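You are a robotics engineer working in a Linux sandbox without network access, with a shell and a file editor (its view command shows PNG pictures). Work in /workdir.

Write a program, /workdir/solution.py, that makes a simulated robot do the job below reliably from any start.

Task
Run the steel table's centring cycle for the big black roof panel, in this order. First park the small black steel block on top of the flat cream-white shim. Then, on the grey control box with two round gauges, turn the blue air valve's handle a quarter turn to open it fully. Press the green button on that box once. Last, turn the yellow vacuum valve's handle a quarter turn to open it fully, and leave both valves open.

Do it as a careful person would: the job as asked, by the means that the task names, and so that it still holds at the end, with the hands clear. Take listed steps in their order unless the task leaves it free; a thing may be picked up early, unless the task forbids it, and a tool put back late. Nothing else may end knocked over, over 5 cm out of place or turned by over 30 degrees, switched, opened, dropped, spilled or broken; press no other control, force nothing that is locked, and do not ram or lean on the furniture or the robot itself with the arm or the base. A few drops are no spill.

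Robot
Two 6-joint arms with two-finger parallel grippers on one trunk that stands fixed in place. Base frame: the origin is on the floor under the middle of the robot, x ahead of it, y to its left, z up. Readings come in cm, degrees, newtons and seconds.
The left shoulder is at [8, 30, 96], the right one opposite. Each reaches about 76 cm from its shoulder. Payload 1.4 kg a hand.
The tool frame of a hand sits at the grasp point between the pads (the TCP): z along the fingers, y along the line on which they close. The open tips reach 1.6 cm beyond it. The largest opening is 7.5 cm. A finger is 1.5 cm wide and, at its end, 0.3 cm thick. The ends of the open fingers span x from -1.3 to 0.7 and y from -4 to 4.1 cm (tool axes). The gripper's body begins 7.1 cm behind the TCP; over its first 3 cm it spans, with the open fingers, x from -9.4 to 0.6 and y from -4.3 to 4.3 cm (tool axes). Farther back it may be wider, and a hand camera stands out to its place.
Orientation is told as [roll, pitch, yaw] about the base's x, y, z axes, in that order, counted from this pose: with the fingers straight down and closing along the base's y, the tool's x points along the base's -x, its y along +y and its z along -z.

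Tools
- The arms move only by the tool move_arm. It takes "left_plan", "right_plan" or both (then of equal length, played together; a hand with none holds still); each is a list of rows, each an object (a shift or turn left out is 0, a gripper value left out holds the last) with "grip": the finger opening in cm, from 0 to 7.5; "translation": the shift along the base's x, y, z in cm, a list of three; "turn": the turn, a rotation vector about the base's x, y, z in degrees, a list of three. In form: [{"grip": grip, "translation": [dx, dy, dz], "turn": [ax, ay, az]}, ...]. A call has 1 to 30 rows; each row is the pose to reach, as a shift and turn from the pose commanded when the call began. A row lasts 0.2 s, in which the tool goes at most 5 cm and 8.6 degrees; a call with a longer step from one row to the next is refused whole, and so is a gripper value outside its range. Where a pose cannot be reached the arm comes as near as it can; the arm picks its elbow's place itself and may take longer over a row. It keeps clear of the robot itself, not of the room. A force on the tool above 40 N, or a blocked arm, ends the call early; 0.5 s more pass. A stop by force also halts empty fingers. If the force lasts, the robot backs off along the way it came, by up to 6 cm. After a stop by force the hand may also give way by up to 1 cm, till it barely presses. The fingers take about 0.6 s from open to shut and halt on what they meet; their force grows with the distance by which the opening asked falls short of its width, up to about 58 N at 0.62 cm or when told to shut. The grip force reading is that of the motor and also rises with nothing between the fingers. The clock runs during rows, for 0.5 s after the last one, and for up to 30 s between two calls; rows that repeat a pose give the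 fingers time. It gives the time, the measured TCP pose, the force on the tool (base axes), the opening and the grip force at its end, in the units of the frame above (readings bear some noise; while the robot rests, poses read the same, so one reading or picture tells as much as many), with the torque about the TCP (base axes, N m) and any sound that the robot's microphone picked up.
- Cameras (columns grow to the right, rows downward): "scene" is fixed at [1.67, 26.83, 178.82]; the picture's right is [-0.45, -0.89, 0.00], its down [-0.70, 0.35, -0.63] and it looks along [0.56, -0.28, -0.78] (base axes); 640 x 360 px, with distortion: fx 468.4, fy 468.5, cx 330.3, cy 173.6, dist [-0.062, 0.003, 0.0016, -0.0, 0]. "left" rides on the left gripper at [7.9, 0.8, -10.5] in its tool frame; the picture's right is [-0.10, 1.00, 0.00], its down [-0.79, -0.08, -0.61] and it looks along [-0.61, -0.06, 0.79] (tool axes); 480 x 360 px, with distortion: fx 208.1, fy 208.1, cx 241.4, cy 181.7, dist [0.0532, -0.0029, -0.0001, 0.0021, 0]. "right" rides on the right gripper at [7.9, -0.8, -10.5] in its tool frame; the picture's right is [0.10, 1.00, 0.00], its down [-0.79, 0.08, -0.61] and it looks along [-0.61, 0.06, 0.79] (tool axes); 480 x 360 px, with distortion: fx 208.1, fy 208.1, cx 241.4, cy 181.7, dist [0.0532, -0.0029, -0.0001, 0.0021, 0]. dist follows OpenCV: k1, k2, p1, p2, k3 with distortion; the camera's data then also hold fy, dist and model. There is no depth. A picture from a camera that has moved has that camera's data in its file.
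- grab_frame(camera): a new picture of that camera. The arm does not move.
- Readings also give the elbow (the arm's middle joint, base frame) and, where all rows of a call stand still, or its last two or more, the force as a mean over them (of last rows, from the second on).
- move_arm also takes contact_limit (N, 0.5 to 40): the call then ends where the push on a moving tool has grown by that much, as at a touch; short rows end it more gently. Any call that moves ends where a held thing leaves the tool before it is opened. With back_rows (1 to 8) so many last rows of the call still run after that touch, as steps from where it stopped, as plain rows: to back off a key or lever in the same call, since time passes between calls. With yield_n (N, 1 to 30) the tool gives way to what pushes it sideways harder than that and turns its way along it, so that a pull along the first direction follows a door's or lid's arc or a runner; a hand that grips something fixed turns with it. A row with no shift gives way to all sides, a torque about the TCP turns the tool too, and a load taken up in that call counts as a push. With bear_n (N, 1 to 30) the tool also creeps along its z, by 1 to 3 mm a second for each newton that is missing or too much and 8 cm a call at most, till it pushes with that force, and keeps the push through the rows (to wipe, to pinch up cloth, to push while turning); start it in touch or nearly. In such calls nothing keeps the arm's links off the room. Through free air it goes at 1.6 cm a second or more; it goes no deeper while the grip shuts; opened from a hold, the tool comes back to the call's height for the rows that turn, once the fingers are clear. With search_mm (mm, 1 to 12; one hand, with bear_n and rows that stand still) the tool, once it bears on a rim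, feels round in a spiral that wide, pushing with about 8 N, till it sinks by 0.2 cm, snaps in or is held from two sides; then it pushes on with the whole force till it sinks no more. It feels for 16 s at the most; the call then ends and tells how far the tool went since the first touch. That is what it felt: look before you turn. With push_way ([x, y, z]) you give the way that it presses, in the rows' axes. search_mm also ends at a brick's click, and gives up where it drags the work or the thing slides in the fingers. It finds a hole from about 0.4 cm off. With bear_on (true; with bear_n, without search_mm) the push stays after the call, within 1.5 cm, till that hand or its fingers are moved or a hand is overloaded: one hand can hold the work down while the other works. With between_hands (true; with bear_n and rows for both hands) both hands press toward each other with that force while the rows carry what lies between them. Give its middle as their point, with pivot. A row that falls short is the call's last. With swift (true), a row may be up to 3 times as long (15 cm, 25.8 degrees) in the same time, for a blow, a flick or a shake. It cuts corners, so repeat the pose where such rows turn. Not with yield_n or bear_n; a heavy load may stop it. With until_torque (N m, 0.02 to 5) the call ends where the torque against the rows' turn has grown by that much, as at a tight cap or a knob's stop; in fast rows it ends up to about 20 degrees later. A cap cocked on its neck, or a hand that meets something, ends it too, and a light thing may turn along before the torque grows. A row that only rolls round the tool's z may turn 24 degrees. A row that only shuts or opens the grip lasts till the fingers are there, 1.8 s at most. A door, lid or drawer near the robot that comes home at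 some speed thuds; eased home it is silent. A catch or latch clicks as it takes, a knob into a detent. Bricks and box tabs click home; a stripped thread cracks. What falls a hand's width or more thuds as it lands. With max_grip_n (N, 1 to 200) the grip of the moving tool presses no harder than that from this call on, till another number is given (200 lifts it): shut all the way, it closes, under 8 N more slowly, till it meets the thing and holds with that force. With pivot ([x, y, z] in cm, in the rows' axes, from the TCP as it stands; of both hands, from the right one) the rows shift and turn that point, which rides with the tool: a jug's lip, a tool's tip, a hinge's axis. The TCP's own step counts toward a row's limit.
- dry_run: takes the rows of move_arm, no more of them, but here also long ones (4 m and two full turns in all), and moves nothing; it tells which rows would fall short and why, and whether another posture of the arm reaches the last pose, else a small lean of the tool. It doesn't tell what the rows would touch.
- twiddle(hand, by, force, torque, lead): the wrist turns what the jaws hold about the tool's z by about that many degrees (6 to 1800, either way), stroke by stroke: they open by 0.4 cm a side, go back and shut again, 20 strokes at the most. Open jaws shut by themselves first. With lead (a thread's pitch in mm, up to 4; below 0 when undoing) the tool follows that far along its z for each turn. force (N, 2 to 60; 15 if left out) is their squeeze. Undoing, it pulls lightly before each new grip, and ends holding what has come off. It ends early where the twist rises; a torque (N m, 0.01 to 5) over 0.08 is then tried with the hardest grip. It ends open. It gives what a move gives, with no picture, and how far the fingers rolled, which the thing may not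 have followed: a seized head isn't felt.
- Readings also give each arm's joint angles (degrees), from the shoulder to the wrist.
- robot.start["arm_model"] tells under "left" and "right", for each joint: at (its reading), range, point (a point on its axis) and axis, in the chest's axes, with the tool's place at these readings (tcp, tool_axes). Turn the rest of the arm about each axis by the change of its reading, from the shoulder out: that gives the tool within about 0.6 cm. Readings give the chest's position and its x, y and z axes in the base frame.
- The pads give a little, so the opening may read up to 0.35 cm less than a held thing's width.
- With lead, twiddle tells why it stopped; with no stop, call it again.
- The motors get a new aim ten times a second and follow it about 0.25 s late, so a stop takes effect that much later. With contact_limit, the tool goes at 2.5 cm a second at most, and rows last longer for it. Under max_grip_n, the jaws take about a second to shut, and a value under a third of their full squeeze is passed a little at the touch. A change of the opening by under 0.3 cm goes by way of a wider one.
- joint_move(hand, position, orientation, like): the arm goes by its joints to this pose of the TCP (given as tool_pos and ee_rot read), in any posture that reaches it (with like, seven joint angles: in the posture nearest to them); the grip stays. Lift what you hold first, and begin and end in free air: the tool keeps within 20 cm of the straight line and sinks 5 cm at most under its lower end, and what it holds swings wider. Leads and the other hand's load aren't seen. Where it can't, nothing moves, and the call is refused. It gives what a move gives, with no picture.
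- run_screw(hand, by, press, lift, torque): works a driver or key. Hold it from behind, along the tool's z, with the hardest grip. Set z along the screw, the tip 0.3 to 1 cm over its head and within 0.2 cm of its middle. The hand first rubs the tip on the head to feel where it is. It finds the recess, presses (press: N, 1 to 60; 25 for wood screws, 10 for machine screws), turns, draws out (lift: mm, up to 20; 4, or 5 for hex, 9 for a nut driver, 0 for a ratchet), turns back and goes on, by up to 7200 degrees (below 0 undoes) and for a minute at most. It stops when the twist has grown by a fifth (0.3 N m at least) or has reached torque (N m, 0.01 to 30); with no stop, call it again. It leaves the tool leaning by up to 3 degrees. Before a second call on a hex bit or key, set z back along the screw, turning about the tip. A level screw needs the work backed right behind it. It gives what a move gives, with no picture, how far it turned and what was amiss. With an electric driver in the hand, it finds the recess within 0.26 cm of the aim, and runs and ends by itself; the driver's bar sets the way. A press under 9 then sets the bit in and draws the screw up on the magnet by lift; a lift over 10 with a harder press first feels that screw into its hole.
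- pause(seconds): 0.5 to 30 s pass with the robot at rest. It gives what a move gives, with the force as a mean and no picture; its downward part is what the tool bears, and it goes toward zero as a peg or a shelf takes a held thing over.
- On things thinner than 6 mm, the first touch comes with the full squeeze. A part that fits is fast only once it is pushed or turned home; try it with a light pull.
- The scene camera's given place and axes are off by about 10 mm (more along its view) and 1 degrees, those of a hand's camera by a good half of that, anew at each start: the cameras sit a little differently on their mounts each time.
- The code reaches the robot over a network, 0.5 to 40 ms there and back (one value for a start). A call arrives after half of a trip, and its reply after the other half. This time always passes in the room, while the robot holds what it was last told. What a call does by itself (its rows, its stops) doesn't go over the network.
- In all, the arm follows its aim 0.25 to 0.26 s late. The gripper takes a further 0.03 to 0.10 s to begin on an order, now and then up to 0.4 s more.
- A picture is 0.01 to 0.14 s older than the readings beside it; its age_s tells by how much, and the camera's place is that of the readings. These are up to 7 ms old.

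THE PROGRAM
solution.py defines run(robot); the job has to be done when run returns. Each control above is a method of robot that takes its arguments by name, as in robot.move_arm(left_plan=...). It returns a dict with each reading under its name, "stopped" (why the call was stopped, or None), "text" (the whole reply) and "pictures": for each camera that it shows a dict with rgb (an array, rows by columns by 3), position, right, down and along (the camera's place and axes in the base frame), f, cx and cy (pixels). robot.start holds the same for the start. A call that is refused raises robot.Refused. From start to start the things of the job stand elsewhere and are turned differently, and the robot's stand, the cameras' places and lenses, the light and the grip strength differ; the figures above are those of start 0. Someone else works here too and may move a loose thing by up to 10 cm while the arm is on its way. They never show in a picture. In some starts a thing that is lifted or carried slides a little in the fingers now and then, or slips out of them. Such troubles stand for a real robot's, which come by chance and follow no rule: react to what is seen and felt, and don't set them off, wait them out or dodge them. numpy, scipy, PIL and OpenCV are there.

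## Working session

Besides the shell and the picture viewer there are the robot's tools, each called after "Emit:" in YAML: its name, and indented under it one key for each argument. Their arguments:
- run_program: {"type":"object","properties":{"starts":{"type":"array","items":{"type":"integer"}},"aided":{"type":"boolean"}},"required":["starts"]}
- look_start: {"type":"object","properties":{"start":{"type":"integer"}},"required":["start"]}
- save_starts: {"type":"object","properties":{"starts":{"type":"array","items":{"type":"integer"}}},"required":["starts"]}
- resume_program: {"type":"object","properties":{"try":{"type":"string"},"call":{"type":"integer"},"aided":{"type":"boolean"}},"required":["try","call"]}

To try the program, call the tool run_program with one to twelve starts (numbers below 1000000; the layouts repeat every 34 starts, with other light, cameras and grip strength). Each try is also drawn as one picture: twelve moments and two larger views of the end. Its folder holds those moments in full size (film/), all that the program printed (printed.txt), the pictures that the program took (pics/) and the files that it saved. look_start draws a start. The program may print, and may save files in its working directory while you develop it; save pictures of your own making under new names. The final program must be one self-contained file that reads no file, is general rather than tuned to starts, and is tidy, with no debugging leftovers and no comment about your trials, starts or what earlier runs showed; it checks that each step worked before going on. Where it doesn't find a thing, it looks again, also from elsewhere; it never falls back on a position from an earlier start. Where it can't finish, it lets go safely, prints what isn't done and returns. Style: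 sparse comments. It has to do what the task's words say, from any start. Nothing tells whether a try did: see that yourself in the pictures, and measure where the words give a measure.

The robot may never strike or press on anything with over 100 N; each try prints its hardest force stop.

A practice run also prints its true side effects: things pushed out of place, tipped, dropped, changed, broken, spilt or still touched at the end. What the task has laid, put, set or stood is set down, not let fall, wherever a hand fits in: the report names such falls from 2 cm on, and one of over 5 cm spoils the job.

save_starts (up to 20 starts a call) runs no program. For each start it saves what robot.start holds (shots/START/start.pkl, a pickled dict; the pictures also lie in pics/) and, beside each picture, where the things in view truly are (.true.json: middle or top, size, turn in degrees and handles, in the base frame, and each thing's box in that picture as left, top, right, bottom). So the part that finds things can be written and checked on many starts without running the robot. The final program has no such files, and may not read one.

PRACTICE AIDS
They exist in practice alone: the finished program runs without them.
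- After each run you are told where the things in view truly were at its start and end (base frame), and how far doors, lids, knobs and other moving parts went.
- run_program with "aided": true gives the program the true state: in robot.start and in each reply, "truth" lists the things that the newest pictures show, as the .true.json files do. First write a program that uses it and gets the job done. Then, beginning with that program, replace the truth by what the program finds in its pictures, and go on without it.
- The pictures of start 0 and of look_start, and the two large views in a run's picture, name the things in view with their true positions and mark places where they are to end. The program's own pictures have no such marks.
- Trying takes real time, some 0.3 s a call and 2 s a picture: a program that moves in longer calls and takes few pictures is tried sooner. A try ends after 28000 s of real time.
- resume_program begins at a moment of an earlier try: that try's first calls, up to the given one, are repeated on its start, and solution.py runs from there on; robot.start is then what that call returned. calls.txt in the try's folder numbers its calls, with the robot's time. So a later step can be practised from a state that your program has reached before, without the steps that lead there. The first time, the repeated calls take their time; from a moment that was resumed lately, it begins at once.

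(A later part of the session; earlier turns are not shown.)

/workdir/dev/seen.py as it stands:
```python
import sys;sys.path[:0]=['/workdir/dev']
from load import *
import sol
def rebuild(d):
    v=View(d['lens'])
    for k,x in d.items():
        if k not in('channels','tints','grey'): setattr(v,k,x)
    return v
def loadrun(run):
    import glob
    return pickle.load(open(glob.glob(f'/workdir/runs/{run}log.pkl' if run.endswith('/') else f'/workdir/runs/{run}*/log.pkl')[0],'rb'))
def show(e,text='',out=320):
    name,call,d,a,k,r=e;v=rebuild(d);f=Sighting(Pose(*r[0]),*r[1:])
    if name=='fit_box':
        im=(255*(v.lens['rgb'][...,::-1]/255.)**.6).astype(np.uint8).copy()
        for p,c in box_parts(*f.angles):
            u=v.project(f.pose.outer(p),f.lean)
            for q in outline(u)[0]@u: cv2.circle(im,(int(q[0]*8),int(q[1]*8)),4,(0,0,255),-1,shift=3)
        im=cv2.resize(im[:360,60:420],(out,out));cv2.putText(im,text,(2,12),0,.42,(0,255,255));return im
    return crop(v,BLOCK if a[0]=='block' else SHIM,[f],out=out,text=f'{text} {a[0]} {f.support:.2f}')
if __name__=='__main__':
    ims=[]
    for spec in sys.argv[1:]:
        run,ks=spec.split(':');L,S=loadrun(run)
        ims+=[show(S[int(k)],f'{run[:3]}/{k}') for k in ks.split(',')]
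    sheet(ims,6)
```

```bash
cd /workdir; cat src/a_vision.py
```

```text
"""Runs the table's centring cycle: block onto shim, air valve, green button, vacuum valve."""
import copy
import itertools
from collections import namedtuple

import cv2
import numpy as np
from scipy.ndimage import gaussian_filter1d, map_coordinates, maximum_filter
from scipy.spatial.transform import Rotation

UP = np.array([0.0, 0.0, 1.0])
TABLE = 90.0


class Trouble(Exception):
    pass


# Geometry, in cm and degrees

def turn(vector):
    return Rotation.from_rotvec(np.radians(vector)).as_matrix()


def turn_vector(matrix):
    return np.degrees(Rotation.from_matrix(matrix).as_rotvec())


def yawed(degrees):
    c, s = np.cos(np.radians(degrees)), np.sin(np.radians(degrees))
    return np.array([[c, -s, 0], [s, c, 0], [0, 0, 1]])


def towards(degrees):
    return yawed(degrees)[:, 0]


def bearing(vector):
    return np.degrees(np.arctan2(vector[1], vector[0]))


def span(vector):
    return np.hypot(vector[0], vector[1])


def wrapped(degrees, period=360):
    return (degrees + period / 2) % period - period / 2


def bar(size, chamfer, centre):
    signs = np.array(list(itertools.product((-1, 1), repeat=3)))
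    cuts = chamfer * (1 - np.eye(3))
    return np.vstack([signs * (np.array(size) / 2 - cut) for cut in cuts]) + centre


def ring(x, y, z, radius, count=20):
    a = np.linspace(0, 2 * np.pi, count, endpoint=False)
    return np.c_[x + radius * np.cos(a), y + radius * np.sin(a), np.full(count, z)]


class Pose(namedtuple("Pose", "place yaw")):
    def outer(self, points):
        return np.asarray(points, float) @ yawed(self.yaw).T + self.place

    def inner(self, points):
        return (np.asarray(points, float) - self.place) @ yawed(self.yaw)

    def outer_pose(self, pose):
        return Pose(self.outer(pose.place), pose.yaw + self.yaw)

    def inner_pose(self, pose):
        return Pose(self.inner(pose.place), pose.yaw - self.yaw)


# The things, each in its own frame with z = 0 on the table; the box's origin is under the air valve

Loose = namedtuple("Loose", "name size chamfer channel shades")
Valve = namedtuple("Valve", "name index y channel")
# shades: of the reflection, the sides, the bevel and the top, against the table's 0
BLOCK = Loose("block", np.array([4.0, 3.0, 2.5]), 0.375, "light", (-0.65, -1.0, -0.45, -0.1))
RAISED_BLOCK = BLOCK._replace(shades=(0.0,) + BLOCK.shades[1:])
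SHIM = Loose("shim", np.array([5.0, 3.0, 0.8]), 0.12, "cream", (0.05, 0.7, 0.95, 1.0))
AIR = Valve("air valve", 0, 0.0, "blue")
VACUUM = Valve("vacuum valve", 1, -9.5, "yellow")
VALVES = (AIR, VACUUM)
GREEN_BUTTON = np.array([-11.0, 1.5, 7.3])
BOX_MARKS = {"green": (-11, 1.5, 7.1), "red": (-11, -3.5, 7.1), "blue": (-2.2, 0, 9), "yellow": (-2.2, -9.5, 9)}
BOX_BODY = np.array([[-14.7, -15.0, 0.0], [11.0, 5.0, 6.0]])
FREE_TABLE = np.array([[-14.5, -80.0], [18.0, -15.0]])


def box_parts(*angles):
    parts = [(bar((6.42, 1.42, 1.93), 0.31, (-2.17, 0, 8.85)) @ yawed(angle).T + [0, valve.y, 0], valve.channel)
             for valve, angle in zip(VALVES, angles)]
    for y, colour in ((1.5, "green"), (-3.5, "red")):
        parts.append((np.vstack([ring(-11, y, 6.52, 1.17), ring(-11, y, 7.14, 1.17), ring(-11, y, 7.3, 1.01)]), colour))
    for y in (0.5, -10.5):
        parts.append((ring(7.5, y, 7.62, 3.06), "light"))
    for y in (1.5, -3.5, -8.5):
        parts.append((np.array([(x, y + d, 6.02) for x in (-14.15, -12.88) for d in (-2.32, 2.32)]), "light"))
    return parts


def corners(thing):
    return bar(thing.size, thing.chamfer, (0, 0, thing.size[2] / 2))


def layers(thing):
    """Corners of a thing's reflection, sides, bevel and top."""
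    points = corners(thing)
    z, shoulder = points[:, 2], thing.size[2] - thing.chamfer
    lower = points[z < shoulder + 0.01]
    return lower * [1, 1, -0.6], lower, points[z > shoulder - 0.01], points[z > shoulder + 0.01]


# Seeing

Sighting = namedtuple("Sighting", "pose lean angles support")
SURE, LIKELY, FAINT = 0.55, 0.42, 0.3
BLUR = 0.3


def sample(image, uv):
    return map_coordinates(image, [uv[..., 1], uv[..., 0]], order=1, mode="nearest")


def slopes(image, blur):
    return np.gradient(cv2.GaussianBlur(image, (0, 0), blur))[::-1]


class View:
    """A picture and its camera. `lean` is how far the true camera is turned about `pivot` from its reading."""

    def __init__(self, picture):
        rgb = picture["rgb"].astype(np.float32)
        grey = rgb.mean(2, keepdims=True)
        usable = (grey[..., 0] > 20) & (rgb.max(2) < 250)
        if usable.any():
            rgb /= np.median((rgb / (grey + 1e-3))[usable], axis=0)
        self.lens = picture
        self.place = np.array(picture["position"], float)
        self.axes = np.array([picture[k] for k in ("right", "down", "along")], float).T
        self.pivot = self.place
        self.lean = np.zeros(3)
        self.lean_doubt, self.height_doubt = 1.0, 1.0
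        self.hidden = np.zeros(rgb.shape[:2], np.uint8)
        r, g, b = cv2.split(cv2.GaussianBlur(rgb, (0, 0), 0.6))
        self.grey = (r + g + b) / 3
        light, yellow = 60 * np.log(self.grey + 15), (r + g) / 2 - b
        bright = 60 * self.grey / (cv2.GaussianBlur(self.grey, (0, 0), 10) + 15)
        cream = 400 * np.clip(yellow / (self.grey + 20), -0.02, 0.13) + 0.35 * light
        self.channels = {"light": light, "cream": cream, "bright": bright, "dark": -bright, "yellow": yellow, "blue": b - r,
                         "green": g - (r + b) / 2, "red": r - (g + b) / 2}
        self.tints = {colour: (strong - weak) / (self.grey + 20) for colour, strong, weak in (
            ("green", g, np.maximum(r, b)), ("red", r, np.maximum(g, b)),
            ("blue", b, (r + g) / 2), ("yellow", np.minimum(r, g), b))}

    def pixels(self, local):
        lens = self.lens
        depth = np.maximum(local[..., 2], 0.5)
        x, y = (np.clip(local[..., k] / depth, -2, 2) for k in (0, 1))
        k1, k2, p1, p2, k3 = lens.get("dist", np.zeros(5))
        r = x * x + y * y
        u = x * k + 2 * p1 * x * y + p2 * (r + 2 * x * x)
        v = y * k + 2 * p2 * x * y + p1 * (r + 2 * y * y)
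        return np.stack([lens["f"] * u + lens["cx"], lens.get("fy", lens["f"]) * v + lens["cy"]], -1)

    def project(self, points, lean=None):
        as_read = (points - self.pivot) @ turn(self.lean if lean is None else lean) + self.pivot
        return self.pixels((as_read - self.place) @ self.axes)

    @property
    def eye(self):
        return self.pivot + turn(self.lean) @ (self.place - self.pivot)

    def ray(self, uv):
        lens = self.lens
        matrix = np.array([[lens["f"], 0, lens["cx"]], [0, lens.get("fy", lens["f"]), lens["cy"]], [0, 0, 1]])
        xy = cv2.undistortPoints(np.array([[uv]], float), matrix, np.array(lens.get("dist", np.zeros(5)), float))
        ray = turn(self.lean) @ self.axes @ np.append(xy[0, 0], 1)
        return ray / np.linalg.norm(ray)

    def at_height(self, uv, z):
        ray = self.ray(uv)
        return self.eye + ray * (z - self.eye[2]) / min(ray[2], -1e-3)

    def shows(self, uv, margin=2):
        rows, columns = self.hidden.shape
        u, v = np.rint(uv[..., 0]).astype(int), np.rint(uv[..., 1]).astype(int)
        inside = (u >= margin) & (u < columns - margin) & (v >= margin) & (v < rows - margin)
        return inside & (self.hidden[v.clip(0, rows - 1), u.clip(0, columns - 1)] == 0)

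    def hide(self, uv):
        cv2.fillConvexPoly(self.hidden, cv2.convexHull(np.rint(uv).astype(np.int32)), 1)

    def patches(self, colour, level, height):
        """Patches of a colour, as (middle, area in cm2) if they lie at this height."""
        count, _, stats, middles = cv2.connectedComponentsWithStats((self.tints[colour] > level).astype(np.uint8))
        found = []
        for k in range(1, count):
            if stats[k, 4] >= 5:
                place = self.at_height(middles[k], height)
                found.append((place, stats[k, 4] * (np.linalg.norm(place - self.eye) / self.lens["f"]) ** 2))
        return found


def outline(uv, spacing=3.0):
    """Even samples on the convex outline: weights on the vertices, and outward normals."""
    first = cv2.convexHull(uv.astype(np.float32), returnPoints=False)[:, 0]
    second = np.roll(first, -1)
    side = uv[second] - uv[first]
    length = np.linalg.norm(side, axis=1) + 1e-9
    ends = np.cumsum(length)
    count = int(np.clip(ends[-1] / spacing, 20, 48))
    along = (np.arange(count) + 0.5) * ends[-1] / count
    k = np.searchsorted(ends, along)
    share = (ends[k] - along) / length[k]
    weights = np.zeros((count, len(uv)))
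    weights[np.arange(count), first[k]] += share
    weights[np.arange(count), second[k]] += 1 - share
    return weights, np.c_[side[k, 1], -side[k, 0]] / length[k, None]


def find_edges(image, uv, normals, reach, reverse=0.0):
    """Offset and strength of the best fall of the image along each normal; a rise counts `reverse` as much."""
    steps = np.arange(-reach - 1, reach + 1.01, 0.25)
    profile = sample(image, uv[:, None] + steps[:, None] * normals[:, None])
    fall = -4 * gaussian_filter1d(profile, 2, axis=1, order=1, mode="nearest")
    fall = np.maximum(fall, -reverse * fall)
    peak = (fall == maximum_filter(fall, (1, 5))) & (np.abs(steps) <= reach)
    best = (np.sqrt(np.maximum(fall, 0)) * peak * np.exp(-0.7 * (steps / reach) ** 2)).argmax(1)
    rows = np.arange(len(uv))
    return steps[best], fall[rows, best] * peak[rows, best]


def solve(residuals, x, prior, sigma, rounds=3):
    """Robust Gauss-Newton with a Gaussian prior."""
    for _ in range(rounds):
        r = residuals(x)
        jacobian = np.array([residuals(x + 1e-3 * e) - r for e in np.diag(sigma)]).T / 1e-3
        weighted = jacobian.T / (1 + (r / 1.5) ** 2)
        x = x - sigma * np.linalg.solve(weighted @ jacobian + np.eye(len(x)), weighted @ r + (x - prior) / sigma)
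    return x


def fit_outlines(view, parts, x, prior, sigma, reaches, reverse=0.0):
    """Fits x = (place, yaw, lean, handle angles) so that the outlines of parts(*angles) lie on edges."""
    def seen(x, points):
        return view.project(Pose(x[:3], x[3]).outer(points), x[4:7])

    def measure(reach):
        found = []
        for points, channel in parts(*x[7:]):
            uv = seen(x, points)
            weights, normals = outline(uv)
            uv = weights @ uv
            offsets, strength = find_edges(view.channels[channel], uv, normals, reach, reverse)
            found.append((weights, normals, uv + offsets[:, None] * normals, offsets,
                          np.clip(strength / 5, 0, 1), view.shows(uv)))
        return zip(*found)

    def residuals(y):
        points = np.vstack([w @ p for w, (p, _) in zip(weights, parts(*y[7:count]))])
        return (((seen(y, points) - edges) * normals).sum(1) + y[count:][part]) * trust

    # Blur makes each outline seem a little wider or narrower, so each has a margin that is fitted too.
    count, margins = len(x), np.zeros(len(parts(*x[7:])))
    for reach in reaches:
        weights, normals, edges, _, strength, shown = measure(reach)
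        part = np.repeat(np.arange(len(margins)), [len(w) for w in weights])
        normals, edges = np.vstack(normals), np.vstack(edges)
        trust = np.concatenate(strength) * np.concatenate(shown) * 3 / reach
        x = solve(residuals, np.r_[x, margins], np.r_[prior, margins], np.r_[sigma, margins + BLUR])[:count]
    *_, offsets, strength, shown = measure(2.5)
    support = [(s * v / (1 + d ** 2)).sum() / max(v.sum(), 0.6 * len(v)) for d, s, v in zip(offsets, strength, shown)]
    return Sighting(Pose(x[:3], x[3]), x[4:7], x[7:], np.array(support))


def handle_line(valve, angle):
    return np.array([0, valve.y, 9.2]) - np.outer((2, 3, 4, 4.8), towards(angle))


def fit_box(view, pose, angles, doubt, slide=30):
    """Lays the box's colours over the picture, then fits its edges. `doubt` is that of its place and yaw."""
    steps = np.arange(-slide, slide + 1)
    shifts = np.stack(np.meshgrid(steps, steps), -1).reshape(-1, 1, 2)

    def tint(colour, points, shift):
        uv = view.project(pose.outer(points)) + shift
        return (sample(view.tints[colour], uv).clip(0, 0.3) * view.shows(uv)).mean(-1)

    score = sum(tint(colour, ring(*BOX_MARKS[colour], 0.7, 6), shifts) for colour in ("green", "red"))
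    for valve in VALVES:
        score += tint(valve.channel, np.vstack([ring(0, valve.y, 9.2, 0.4, 6), handle_line(valve, angles[valve.index])]), shifts)
    shift = shifts[(score - 1e-3 * np.linalg.norm(shifts[:, 0], axis=1)).argmax(), 0]
    angles = [max(range(0, 91, 3), key=lambda a: tint(valve.channel, handle_line(valve, a), shift) - 2e-4 * abs(a - angle))
              for valve, angle in zip(VALVES, angles)]
    middle = pose.outer([-5, -4, 8])
    moved = view.eye + view.ray(view.project(middle) + shift) * np.linalg.norm(middle - view.eye) - middle
    prior = np.r_[pose.place, pose.yaw, view.lean, angles]
    sigma = np.r_[doubt[0], doubt[0], view.height_doubt, doubt[1], np.full(3, view.lean_doubt), 10, 10]
    reach = np.clip(1.1 * view.lens["f"] / np.linalg.norm(middle - view.eye), 4, 12)
    return fit_outlines(view, box_parts, prior + np.r_[moved, np.zeros(6)], prior, sigma, np.geomspace(reach, 2, 5))


def find_box(view):
    """Finds the box by the layout of its coloured controls."""
    marks = {colour: [place for place, area in view.patches(colour, 0.16, TABLE + mark[2])
                      if 1 < area < 45 and span(place) < 110]
             for colour, mark in BOX_MARKS.items()}
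    guesses = []
    for a, b in itertools.combinations(marks, 2):
        known = np.subtract(BOX_MARKS[b], BOX_MARKS[a])
        for p, q in itertools.product(marks[a], marks[b]):
            if abs(span(q - p) - span(known)) < 2:
                yaw = wrapped(bearing(q - p) - bearing(known))
                pose = Pose((p + q - yawed(yaw) @ np.add(BOX_MARKS[a], BOX_MARKS[b])) / 2, yaw)
                misses = [min([span(m - pose.outer(BOX_MARKS[c])) for m in marks[c]] + [3.0]) for c in marks]
                guesses.append((sum(misses), pose))
    guesses.sort(key=lambda guess: guess[0])
    fits = [fit_box(view, pose, (0, 0), (3, 10), 6) for _, pose in guesses[:3]]
    best = max(fits, key=lambda fit: fit.support.mean(), default=None)
    return best if best and best.support.mean() > 0.5 else None
```

```bash
cd /workdir; cat src/b_loose.py src/c_camera.py; cat dev/spy.py dev/clear.py dev/sum.py dev/tr.sh dev/build.sh dev/ed.py
```

```text
def sketch(view, thing, pose, middle, zoom, half):
    """How the thing would look, and the pixels that count, in a patch round `middle`."""
    fine = 3
    drawing = np.zeros((fine * (2 * half + 1),) * 2, np.float32)
    counts = np.zeros(drawing.shape, np.uint8)
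    for k, (points, shade) in enumerate(zip(layers(thing), thing.shades)):
        uv = ((view.project(pose.outer(points)) - middle) * zoom + half) * fine + 1
        hull = cv2.convexHull(np.rint(uv).astype(np.int32))
        cv2.fillConvexPoly(drawing, hull, shade)
        if k == 0:
            drawing = cv2.blur(drawing, (4 * fine + 1,) * 2)
        else:
            cv2.fillConvexPoly(counts, hull, 1)
    counts = cv2.dilate(counts[1::fine, 1::fine].copy(), cv2.getStructuringElement(cv2.MORPH_ELLIPSE, (9, 9)))
    return cv2.blur(drawing, (fine + 2,) * 2)[1::fine, 1::fine], counts.astype(np.float32)


def matches(view, thing, place, yaws, scales, reach):
    """For each yaw and scale, the pose within `reach` of a place whose sketch correlates best, the best first."""
    rise = UP * thing.size[2] / 2
    centre, per_cm, half = place + rise, 6, 26
    distance = np.linalg.norm(centre - view.eye)
    middle, zoom = view.project(centre), per_cm * distance / view.lens["f"]
    steps = np.arange(-half - int(reach * per_cm), half + int(reach * per_cm) + 1) / zoom
    uv = middle + np.stack(np.meshgrid(steps, steps), -1)
    shown = view.shows(uv, 0).astype(np.float32)
    image = sample(view.channels[thing.channel], uv).astype(np.float32)
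    image = (image - image.mean()) * shown
    found = []
    for yaw, scale in itertools.product(yaws, scales):
        pose = Pose(view.eye + (centre - view.eye) * scale - rise, yaw)
        drawing, counts = sketch(view, thing, pose, middle, zoom, half)
        n, i, ii, d, dd, both = (cv2.matchTemplate(a, b, cv2.TM_CCORR) for a, b in (
            (shown, counts), (image, counts), (image ** 2, counts),
            (shown, counts * drawing), (shown, counts * drawing ** 2), (image, counts * drawing)))
        n = n + 1
        spread = np.maximum(ii - i * i / n + 40 * n, 1) * np.maximum(dd - d * d / n, 5)
        score = (both - i * d / n) / np.sqrt(spread) * np.minimum(n / (0.7 * counts.sum() + 1), 1)
        row, column = np.unravel_index(score.argmax(), score.shape)
        centre_seen = view.eye + view.ray(uv[row + half, column + half]) * distance * scale
        found.append((score.max() - 0.3 * abs(scale - 1), Pose(centre_seen - rise, yaw)))
    return sorted(found, key=lambda match: -match[0])


def has_colour(view, thing, pose):
    uv = view.project(pose.outer(corners(thing)))
    rim = outline(uv)[0] @ uv
    inside = np.vstack([rim.mean(0) + share * (rim - rim.mean(0)) for share in (0.25, 0.5, 0.72)])
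    inside = inside[view.shows(inside)]
    if len(inside) < 15:
        return False
    yellow, grey = sample(view.tints["yellow"], inside), sample(view.grey, inside)
    if thing is not SHIM:
        return np.percentile(yellow, 70) < 0.13
    return np.median(yellow) < 0.25 and np.percentile(grey, 80) > 40


def fit_loose(view, thing, pose, level, yaw_doubt=20):
    """Refines a pose on the edges of a thing that stands at about this level."""
    parts = ([(corners(thing), "dark"), (layers(thing)[3], "bright")] if thing is not SHIM else
             [(corners(thing), "cream"), (layers(thing)[2], "bright")])
    prior = np.r_[pose.place[:2], level, pose.yaw, view.lean]
    sigma = np.r_[3, 3, view.height_doubt, yaw_doubt, np.full(3, view.lean_doubt)]
    start = np.r_[pose.place, pose.yaw, view.lean]
    reach = np.clip(0.45 * view.lens["f"] / np.linalg.norm(pose.place - view.eye), 2.5, 6)
    fit = fit_outlines(view, lambda: parts, start, prior, sigma, np.geomspace(reach, 1.5, 4), reverse=0.3)
    leaning = copy.copy(view)
    leaning.lean = fit.lean
    likeness = matches(leaning, thing, fit.pose.place, [fit.pose.yaw], [1], 0.2)[0][0]
    misfit = ((fit.pose.place[2] - level) / view.height_doubt) ** 2 + (((fit.lean - view.lean) / view.lean_doubt) ** 2).sum()
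    support = likeness * (0.25 + 0.75 * fit.support.mean()) * has_colour(leaning, thing, fit.pose) - 0.003 * misfit
    return fit._replace(support=support)


def scales_at(view, place):
    return 1 + np.linspace(-1, 1, 7) * min(3 / np.linalg.norm(place - view.eye), 0.2)


def sight_near(view, thing, place, reach, tries=8):
    """The best sighting near a place, however the thing is turned."""
    starts = []
    for _, pose in matches(view, thing, place, range(0, 180, 10), scales_at(view, place), reach):
        if len(starts) < tries and all(abs(wrapped(pose.yaw - other.yaw, 180)) > 15
                                       or span(pose.place - other.place) > 0.09 * span(pose.place - view.eye)
                                       for other in starts):
            starts.append(pose)
    return max((fit_loose(view, thing, pose, place[2]) for pose in starts), key=lambda fit: fit.support)


def sight_again(view, thing, known, reach, yaw_doubt=2.0):
    """The best sighting near a known pose."""
    starts = [pose for _, pose in matches(view, thing, known.place, [known.yaw], scales_at(view, known.place), reach)]
    fits = [fit_loose(view, thing, pose, known.place[2], yaw_doubt) for pose in [known] + starts[:4]]
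    return max(fits, key=lambda fit: fit.support - 0.008 * abs(fit.pose.yaw - known.yaw)
               - 0.02 * span(fit.pose.place - known.place))


def place_on_shim(view, shim, yaw):
    """Where the block stands, judged by the part of a sighted shim that it hides; None if nothing fits."""
    def covered(points, spots):
        hull = cv2.convexHull(view.project(points, shim.lean).astype(np.float32))[:, 0]
        side = np.roll(hull, -1, axis=0) - hull
        inward = side[:, ::-1] * [-1, 1] / (np.linalg.norm(side, axis=1, keepdims=True) + 1e-9)
        return (spots @ inward.T - (hull * inward).sum(1)).min(1)

    points = shim.pose.outer(corners(SHIM))
    uv = view.project(points, shim.lean)
    spots = np.stack(np.meshgrid(*np.linspace(uv.min(0), uv.max(0), 40).T), -1).reshape(-1, 2)
    spots = spots[(covered(points, spots) > 1) & view.shows(spots)]
    if len(spots) < 100:
        return None
    cream = sample(view.channels["cream"], spots)
    low, high = np.percentile(cream, (8, 95))
    dark = np.clip(1.5 - 3 * (cream - low) / max(high - low, 1), 0, 1)
    block, options = corners(BLOCK) @ yawed(yaw).T, []
    for x, y in itertools.product(np.arange(-3.6, 3.7, 0.2), repeat=2):
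        place = shim.pose.outer([x, y, SHIM.size[2]])
        hidden = np.clip(0.5 + covered(block + place, spots) / 2, 0, 1)
        options.append((np.abs(hidden - dark).mean() + 0.004 * np.hypot(x, y), place))
    misfit, place = min(options, key=lambda option: option[0])
    if misfit > 0.22 or high - low < 20:
        return None
    steady = copy.copy(view)
    steady.lean, steady.lean_doubt, steady.height_doubt = shim.lean, 0.1, 0.05
    found = fit_loose(steady, RAISED_BLOCK, Pose(place, yaw), place[2], 2.0)
    return found.pose.place if found.support > FAINT and span(found.pose.place - place) < 1.2 else place


def search_table(view, thing, box, near=None, radius=14.0, most=3):
    """Sightings of a thing on the free table, the best first."""
    low, high = FREE_TABLE
    rough = []
    for x, y in itertools.product(np.arange(low[0] + 1.5, high[0], 4), np.arange(high[1] - 2, low[1], -4)):
        place = box.outer([x, y, 0])
        if (near is None or span(place - near) < radius) and view.shows(view.project(place)):
            score, pose = matches(view, thing, place, (0, 45, 90, 135), [1], 2.4)[0]
            spot = view.at_height(view.project(pose.place), box.place[2])
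            inner = box.inner(spot)[:2]
            if np.all(inner > low - 1) and np.all(inner < high) and has_colour(view, thing, pose):
                rough.append((score, spot))
    spots = []
    for score, spot in sorted(rough, key=lambda guess: -guess[0]):
        if score > 0.4 and len(spots) < most and all(span(spot - other) > 3 for other in spots):
            spots.append(spot)
    return sorted((sight_near(view, thing, spot, reach=1.0) for spot in spots), key=lambda fit: -fit.support)


# The hand: points in the tool frame, a finger's y counted from its pad

FINGERS_DOWN = np.diag([-1.0, 1.0, -1.0])
WIDE_OPEN = 7.5
TIP = np.array([0.35, 0.0, 1.45])
FRONT_EDGE = np.array([-1.3, 0.0, 1.2])
FINGER = np.array([(0.7, 0.3, 1.45), (-1.3, 0.3, 1.2), (0.8, 0.65, -1.3), (-2.7, 0.5, -1.0), (0.8, 1.5, -3.3),
                   (-4.6, 0.6, -3.3), (0.8, 2.3, -5.0), (0.8, 2.3, -7.0), (-3.0, 2.3, -7.0), (-8.0, 0.5, -7.0)])
FINGER_EDGES = [((0.79, 0.15, 1.2), (0.79, 0.62, -1.34), 6), ((0.79, 0.62, -1.34), (0.79, 1.89, -4.4), 8),
                ((-2.63, 0.03, -1.01), (-4.54, 0.14, -3.3), 8), ((0.79, -0.12, 0.0), (0.79, 0.24, -5.0), 6),
                ((0.79, 0.08, 1.2), (0.79, 0.18, 1.2), 3)]


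def hand_axes(heading, tilt):
    return yawed(heading) @ turn([0, -tilt, 0]) @ FINGERS_DOWN


def both_fingers(points, opening):
    return [(points + [0, opening / 2, 0]) * [1, side, 1] for side in (1, -1)]


class HandCamera:
    """A hand's camera, whose true place on the hand is measured from the open fingers in its pictures."""

    def __init__(self, picture, tcp, axes):
        view = View(picture)
        self.place, self.axes = axes.T @ (view.place - tcp), axes.T @ view.axes
        self.error = np.zeros(6)
        self.fingers = [view.channels["light"]]

    def pixels(self, view, points, error):
        return view.pixels((points - self.place - error[:3]) @ (turn(error[3:]) @ self.axes))

    def calibrate(self, view):
        self.fingers.append(view.channels["light"])
        image = np.mean(self.fingers, axis=0)
        line = np.vstack([np.linspace(a, b, 2 * n + 1)[1::2] for a, b, n in FINGER_EDGES])
        ahead = line + 0.01 * np.vstack([np.tile(np.subtract(b, a), (n, 1)) for a, b, n in FINGER_EDGES])
        points, ahead = (np.vstack(both_fingers(p, WIDE_OPEN)) for p in (line, ahead))
        none = np.zeros(6)
        along = self.pixels(view, ahead, none) - self.pixels(view, points, none)
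        normals = along[:, ::-1] * [1, -1] / np.linalg.norm(along, axis=1, keepdims=True)
        error = self.error
        if len(self.fingers) <= 4:
            steps = np.arange(-2.2, 2.21, 0.1)
            shifts = np.stack(np.meshgrid(steps, steps[7:-7], steps), -1).reshape(-1, 3)
            uv = self.pixels(view, points - shifts[:, None], none)
            gx, gy = (sample(g, uv) for g in slopes(image, 0.5))
            score = np.minimum(np.abs(gx * normals[:, 0] + gy * normals[:, 1]), 3.6).mean(1)
            error = np.r_[shifts[score.argmax()], 0, 0, 0]
        for reach in (4, 3, 2, 2):
            uv = self.pixels(view, points, error)
            offsets, strength = find_edges(image, uv, normals, reach, reverse=1.0)
            edges, trust = uv + offsets[:, None] * normals, np.clip(strength / 2.5, 0, 1) * 4 / reach
            error = solve(lambda e: ((self.pixels(view, points, e) - edges) * normals).sum(1) * trust,
                          error, none, np.r_[0.6, 0.4, 0.6, 0.4, 0.4, 0.4])
        self.error = error

    def view(self, picture, opening):
        view = View(picture)
        if opening > WIDE_OPEN - 0.1:
            self.calibrate(view)
        view.tool = view.axes @ self.axes.T
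        view.pivot = view.place - view.tool @ self.place
        view.place = view.place + view.tool @ self.error[:3]
        view.axes = view.tool @ turn(self.error[3:]) @ self.axes
        for finger in both_fingers(np.vstack([FINGER + [0, 0.1, 0], FINGER * [1, 0, 1] - [0, 0.15, 0]]), opening):
            view.hide(self.pixels(view, finger, self.error))
        view.hide(self.pixels(view, bar((10, 9, 1), 0, (-4.2, 0, -7)), self.error))
        return view


import pickle as _pickle, time as _time, traceback as _tb
_LOG=[];_TXT=[];_SEEN=[];_TRUTH={}
def _say(*a): _TXT.append(' '.join(str(x) for x in a))
class _Spy:
    def __init__(s, robot):
        s._r = robot; s.start = robot.start; s.Refused = robot.Refused; _LOG.append(('start', {}, robot.start))
    def __getattr__(s, name):
        def call(**kw):
            r = getattr(s._r, name)(**kw)
            _LOG.append((name, kw, dict(r)))
            for t in r.get('truth',[]):
                k=t['name']+str(t.get('pivot','')) if 'needle' in t['name'] else t['name']
                val=t['now'] if 'now' in t else (t['centre'],t['yaw'],t.get('tilt'))
                if _TRUTH.get(k)!=val: _say('      TRUTH',k,val);_TRUTH[k]=val
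            return r
        return call
def _wrap(cls,name,show):
    f=getattr(cls,name)
    def g(self,*a,**k):
        if cls is Job and name not in('check_hold','plan','sight_block'): _say('>',name,*[getattr(x,'side',None) or getattr(x,'name','') for x in a])
        try: r=f(self,*a,**k)
        except Trouble as e: _say('! ',name,e);raise
        if show: _say(show(self,r,*a))
        return r
    setattr(cls,name,g)
_wrap(Arm,'move',lambda s,r,*a:f"   #{len(_LOG)-1} {s.side[0]} t{s.reply['clock']:.0f} pos{s.tcp} lag{s.aim-s.tcp} rot{turn_vector(s.aim_axes@s.axes.T).round(1)} sl{s.posture(s.aim,s.aim_axes).slack:.1f} o{s.opening} F{s.reply[s.side+'_force']} {s.reply.get('heard') or ''}")
for _n in 'survey pick carry set_down recover push_handle press_button'.split(): _wrap(Job,_n,lambda s,r,*a,_n=_n:f'< {_n} {r}')
_wrap(Job,'plan',lambda s,r:f'< plan {r[0].side} {r[1:]} clutter {[o.place for o in s.clutter]}')
_wrap(Job,'check_hold',lambda s,r,*a:f'< hold {a[1].foot} -> {r.foot}')
_wrap(Job,'sight_block',lambda s,r,*a:f"< {'inspect' if s.miss_on_shim()<3 else 'sight'} {r} miss {s.miss_on_shim():.2f} {s.poses['shim'].inner(s.poses['block'].place)}")
def _see(name):
    f=globals()[name]
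    def g(view,*a,**k):
        r=f(view,*a,**k)
        v=copy.copy(view);v.channels=v.tints=v.grey=None;v.hidden=view.hidden.copy()
        _SEEN.append((name,len(_LOG)-1,dict(v.__dict__),[tuple(x) if isinstance(x,Pose) else getattr(x,'name',x) for x in a],k,(tuple(r.pose),r.lean,r.angles,r.support)))
        _say('     see',len(_SEEN)-1,getattr(a[0],'name','box'),r.pose.place,f'{r.pose.yaw:.1f}','lean',r.lean,r.angles,np.round(r.support,2))
        return r
    globals()[name]=g
_see('sight_near');_see('sight_again');_see('fit_box')
_run = run
def run(robot):
    np.set_printoptions(precision=2, suppress=True, linewidth=250, legacy='1.25')
    try:
        _run(_Spy(robot))
    except Exception:
        print(_tb.format_exc()[-900:])
    finally:
        _pickle.dump((_LOG,_SEEN), open('log.pkl', 'wb'));open('trace.txt','w').write('\n'.join(_TXT)+'\n')
import sys;sys.path[:0]=['/workdir/dev']
from seen import *
import glob,os
for f in sorted(sum([glob.glob(f'runs/{p}*') for p in sys.argv[1:]],[])):
    run=os.path.basename(f);L,S=loadrun(run+'/')
    fits=[(e[1],e[5],list(L[e[1]][2]['pictures'])[0]) for e in S if e[0]=='fit_box' and 'tool' in e[2] and L[e[1]][2].get('x',1)]
    clicks=[k for k,l in enumerate(L) if l[0]=='move_arm' and l[2].get('heard')]
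    if not clicks: continue
    side=fits[-1][2];out={'red':9,'white':9,'green':9,'top':9,'camtop':9};zs=[];lead=0
    shut=[k for k,l in enumerate(L) if l[0]=='move_arm' and side+'_plan' in l[1] and l[2][side+'_opening']<1]
    for k in shut:
        r=L[k][2];p=[x for x in fits if x[0]<k and x[2]==side][-1][1];box=Pose(*p[0])
        ax=turn(p[1])@Rotation.from_euler('xyz',r[side+'_ee_rot'],degrees=True).as_matrix()@FINGERS_DOWN
        P=box.inner(np.array(r[side+'_tool_pos'])+np.vstack(both_fingers(FINGER_SHELL,0)+[HAND_BODY,CAMERA_BODY])@ax.T)
        for n,y in(('red',-3.5),('white',-8.5),('green',1.5)):
            if n=='green' and abs(k-clicks[0])<6: continue
            out[n]=min(out[n],np.maximum(np.hypot(P[:,0]+11,P[:,1]-y)-1.3,P[:,2]-7.3).min())
        out['top']=min(out['top'],gap_to(P[:-9],BOX_BODY));out['camtop']=min(out['camtop'],gap_to(P[-9:],BOX_BODY))
        tip=box.inner(np.array(r[side+'_tool_pos'])+ax@TIP)
        if min(span(tip),span(tip-[0,-9.5,0]))<5.5 and tip[2]<10 and np.linalg.norm(r[side+'_force'])>8: zs.append(tip[2])
        if k==clicks[0]: at=tip-GREEN_BUTTON
    print(run[4:],side[0],' '.join(f'{n}{v:.1f}' for n,v in out.items()),f'push z {min(zs):.1f}-{max(zs):.1f}','press',at.round(1),'last ang',fits[-1][1][2].round(0),'min sup',min(np.sort(x[1][3])[-3:].mean() for x in fits).round(2))
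import sys,glob,os,re,pickle,numpy as np
def wr(d,p): return (d+p/2)%p-p/2
for pat in sys.argv[1:]:
  for f in sorted(glob.glob(f'/workdir/runs/{pat}*'),key=lambda f:(f.split('_')[0],int(f.split('start')[1]))):
    L,S=pickle.load(open(f+'/log.pkl','rb'));tr=open(f+'/trace.txt').read();T={};T0={};lift=tilt=0;F=0;heard=[];jump=[];last={}
    for k,(n,kw,r) in enumerate(L):
        for t in r.get('truth',[]):
            T[t['name']]=t;T0.setdefault(t['name'],t)
            if 'yaw' in t and t['name']!='setting block' or t['name']=='setting block' and t['centre'][2]<91.3 and last.get(t['name'],t)['centre'][2]<91.3:
                d=np.hypot(*np.subtract(t['centre'],last.get(t['name'],t)['centre'])[:2])
                if d>.75: jump.append(f"{t['name'].split()[-1]}#{k}:{d:.1f}")
            last[t['name']]=t
        b=T.get('setting block')
        if b: lift=max(lift,b['centre'][2]-91.25);tilt=max(tilt,b['tilt'])
        if n=='move_arm':
            side='left' if 'left_plan' in kw else 'right';F=max(F,np.linalg.norm(r[side+'_force']))
        if r.get('heard') and n!='grab_frame': heard.append(f"{r['heard']}#{k}")
    o=os.path.basename(f).replace('start','')
    if 'nylon shim' in T and 'setting block' in T:
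        b,s=T['setting block'],T['nylon shim'];a=np.radians(s['yaw']);d=np.subtract(b['centre'],s['centre'])
        o+=f" miss({d[0]*np.cos(a)+d[1]*np.sin(a):.1f},{-d[0]*np.sin(a)+d[1]*np.cos(a):.1f}) z{b['centre'][2]} yaw{wr(b['yaw']-s['yaw'],180):.0f} lift{lift:.1f} tilt{tilt}"
    o+=' '+' '.join(f"{m[0][0]}{m[1]}/{m[2]}{'' if m[3]=='True' else 'R'}" for m in re.findall(r'< plan (\w+) .*yaw=(\d+), tilt=(\d+)\), \S+ (\w+)',tr))
    o+=' insp'+','.join(f"{m[0][0]}({float(m[1]):.1f},{float(m[2]):.1f})" for m in re.findall(r'< inspect (\w+) miss \S+ \[ *(\S+) +(\S+)',tr))
    sup=lambda n:' '.join(f'{e[5][3]:.2f}'[1:] for e in S if e[0]=='sight_again' and e[3][0]==n)
    o+=f" B[{sup('block')}] S[{sup('shim')}] push{[m[0] for m in re.findall('< push_handle (.)',tr)]} F{F:.0f}".replace("'",'')
    o+=' ang'+'/'.join(f"{T[n]['now']:.0f}" for n in('air valve','vacuum valve') if n in T)
    print(o,*heard,*jump,*re.findall(r'^! .*',tr,re.M))
sed -e 's/  */ /g; s/\[ /[/g; s/ F\[[^]]*\]//' /workdir/runs/$1*/trace.txt | cut -c1-${2:-170}
cd /workdir; cat src/[a-z]_*.py > solution.py; [ "$1" = clean ] || cat dev/spy.py >> solution.py; python3 -c "import ast;ast.parse(open('solution.py').read())"
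A,B,C,D,E,F,S=['/workdir/'+f for f in('src/a_vision.py','src/b_loose.py','src/c_camera.py','src/d_arm.py','src/e_plan.py','src/f_job.py','dev/spy.py')]
def sub(f,a,b,n=1):
    s=open(f).read();assert a in s,(f,a);open(f,'w').write(s.replace(a,b) if n==0 else s.replace(a,b,n))
def between(f,a,b,new):
    s=open(f).read();i=s.index(a);j=s.index(b,i);open(f,'w').write(s[:i]+new+s[j:])
```

```bash
cd /workdir; python3 dev/clear.py 014 015 011; ls runs | tail -30; sh dev/tr.sh 014_start103 200 | sed -n '/> press_button/,/< press_button/p'
```

```text
start27 l red2.8 white2.2 green2.5 top0.5 camtop3.5 push z 6.7-7.6 press [-0.1 -0.1 -0.2] last ang [90. 88.] min sup 0.66
start28 r red1.4 white0.4 green2.6 top-0.0 camtop0.6 push z 6.5-8.7 press [ 0.4  0.8 -0.2] last ang [90. 91.] min sup 0.58
start31 r red1.7 white1.4 green2.4 top0.1 camtop1.7 push z 6.4-7.8 press [ 0.3  0.6 -0.1] last ang [91. 91.] min sup 0.73
start110 l red2.7 white2.2 green2.0 top-0.3 camtop2.4 push z 6.8-8.0 press [ 0.  -0.  -1.4] last ang [90. 89.] min sup 0.6
start113 l red2.9 white2.2 green2.5 top0.7 camtop4.0 push z 6.9-7.7 press [-0.1  0.1 -0.2] last ang [91. 89.] min sup 0.72
start114 l red2.8 white2.5 green2.6 top0.4 camtop4.0 push z 7.0-7.8 press [ 0.1  0.1 -0.1] last ang [91. 89.] min sup 0.7
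start116 l red2.8 white2.3 green2.6 top0.8 camtop3.1 push z 7.4-7.9 press [ 0.   0.1 -0.2] last ang [88. 88.] min sup 0.65
start117 l red2.7 white2.2 green2.5 top-0.4 camtop3.8 push z 6.9-7.7 press [-0.  -0.  -1.5] last ang [89. 87.] min sup 0.63
start118 l red2.8 white2.3 green2.5 top0.6 camtop3.5 push z 7.4-7.7 press [ 0.  -0.  -0.2] last ang [92. 90.] min sup 0.71
start119 l red2.4 white1.9 green2.3 top-0.1 camtop2.4 push z 7.3-8.0 press [-0.1  0.  -1.3] last ang [91. 89.] min sup 0.61
start120 l red2.8 white2.2 green2.5 top0.6 camtop3.0 push z 7.4-7.8 press [ 0.   0.2 -0.1] last ang [91. 89.] min sup 0.68
start121 l red2.8 white2.3 green2.6 top0.8 camtop3.7 push z 7.0-7.7 press [ 0.   0.1 -0.3] last ang [90. 89.] min sup 0.77
start122 l red2.8 white2.4 green2.6 top0.7 camtop3.5 push z 7.4-7.6 press [ 0.  -0.  -0.2] last ang [91. 90.] min sup 0.75
start123 l red2.7 white2.2 green2.2 top0.3 camtop2.3 push z 6.9-7.9 press [ 0.1  0.1 -0.2] last ang [90. 88.] min sup 0.63
start124 l red2.8 white2.4 green2.6 top0.1 camtop4.6 push z 7.3-8.0 press [-0.  -0.  -1.1] last ang [91. 90.] min sup 0.58
start125 l red2.7 white2.0 green2.5 top-0.2 camtop2.8 push z 6.7-7.7 press [-0.1 -0.1 -1.3] last ang [90. 89.] min sup 0.63
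start126 l red2.8 white2.3 green2.6 top0.6 camtop3.4 push z 7.4-7.7 press [ 0.  -0.  -0.3] last ang [89. 88.] min sup 0.72
011_start27
011_start28
011_start30
011_start31
012_start10
012_start13
012_start30
012_start36
013_start103
013_start105
013_start106
013_start107
013_start108
013_start109
013_start110
013_start111
014_start110
014_start113
014_start114
014_start116
014_start117
014_start118
014_start119
014_start120
015_start121
015_start122
015_start123
015_start124
015_start125
015_start126sed: can't read /workdir/runs/014_start103*/trace.txt: No such file or directory
```

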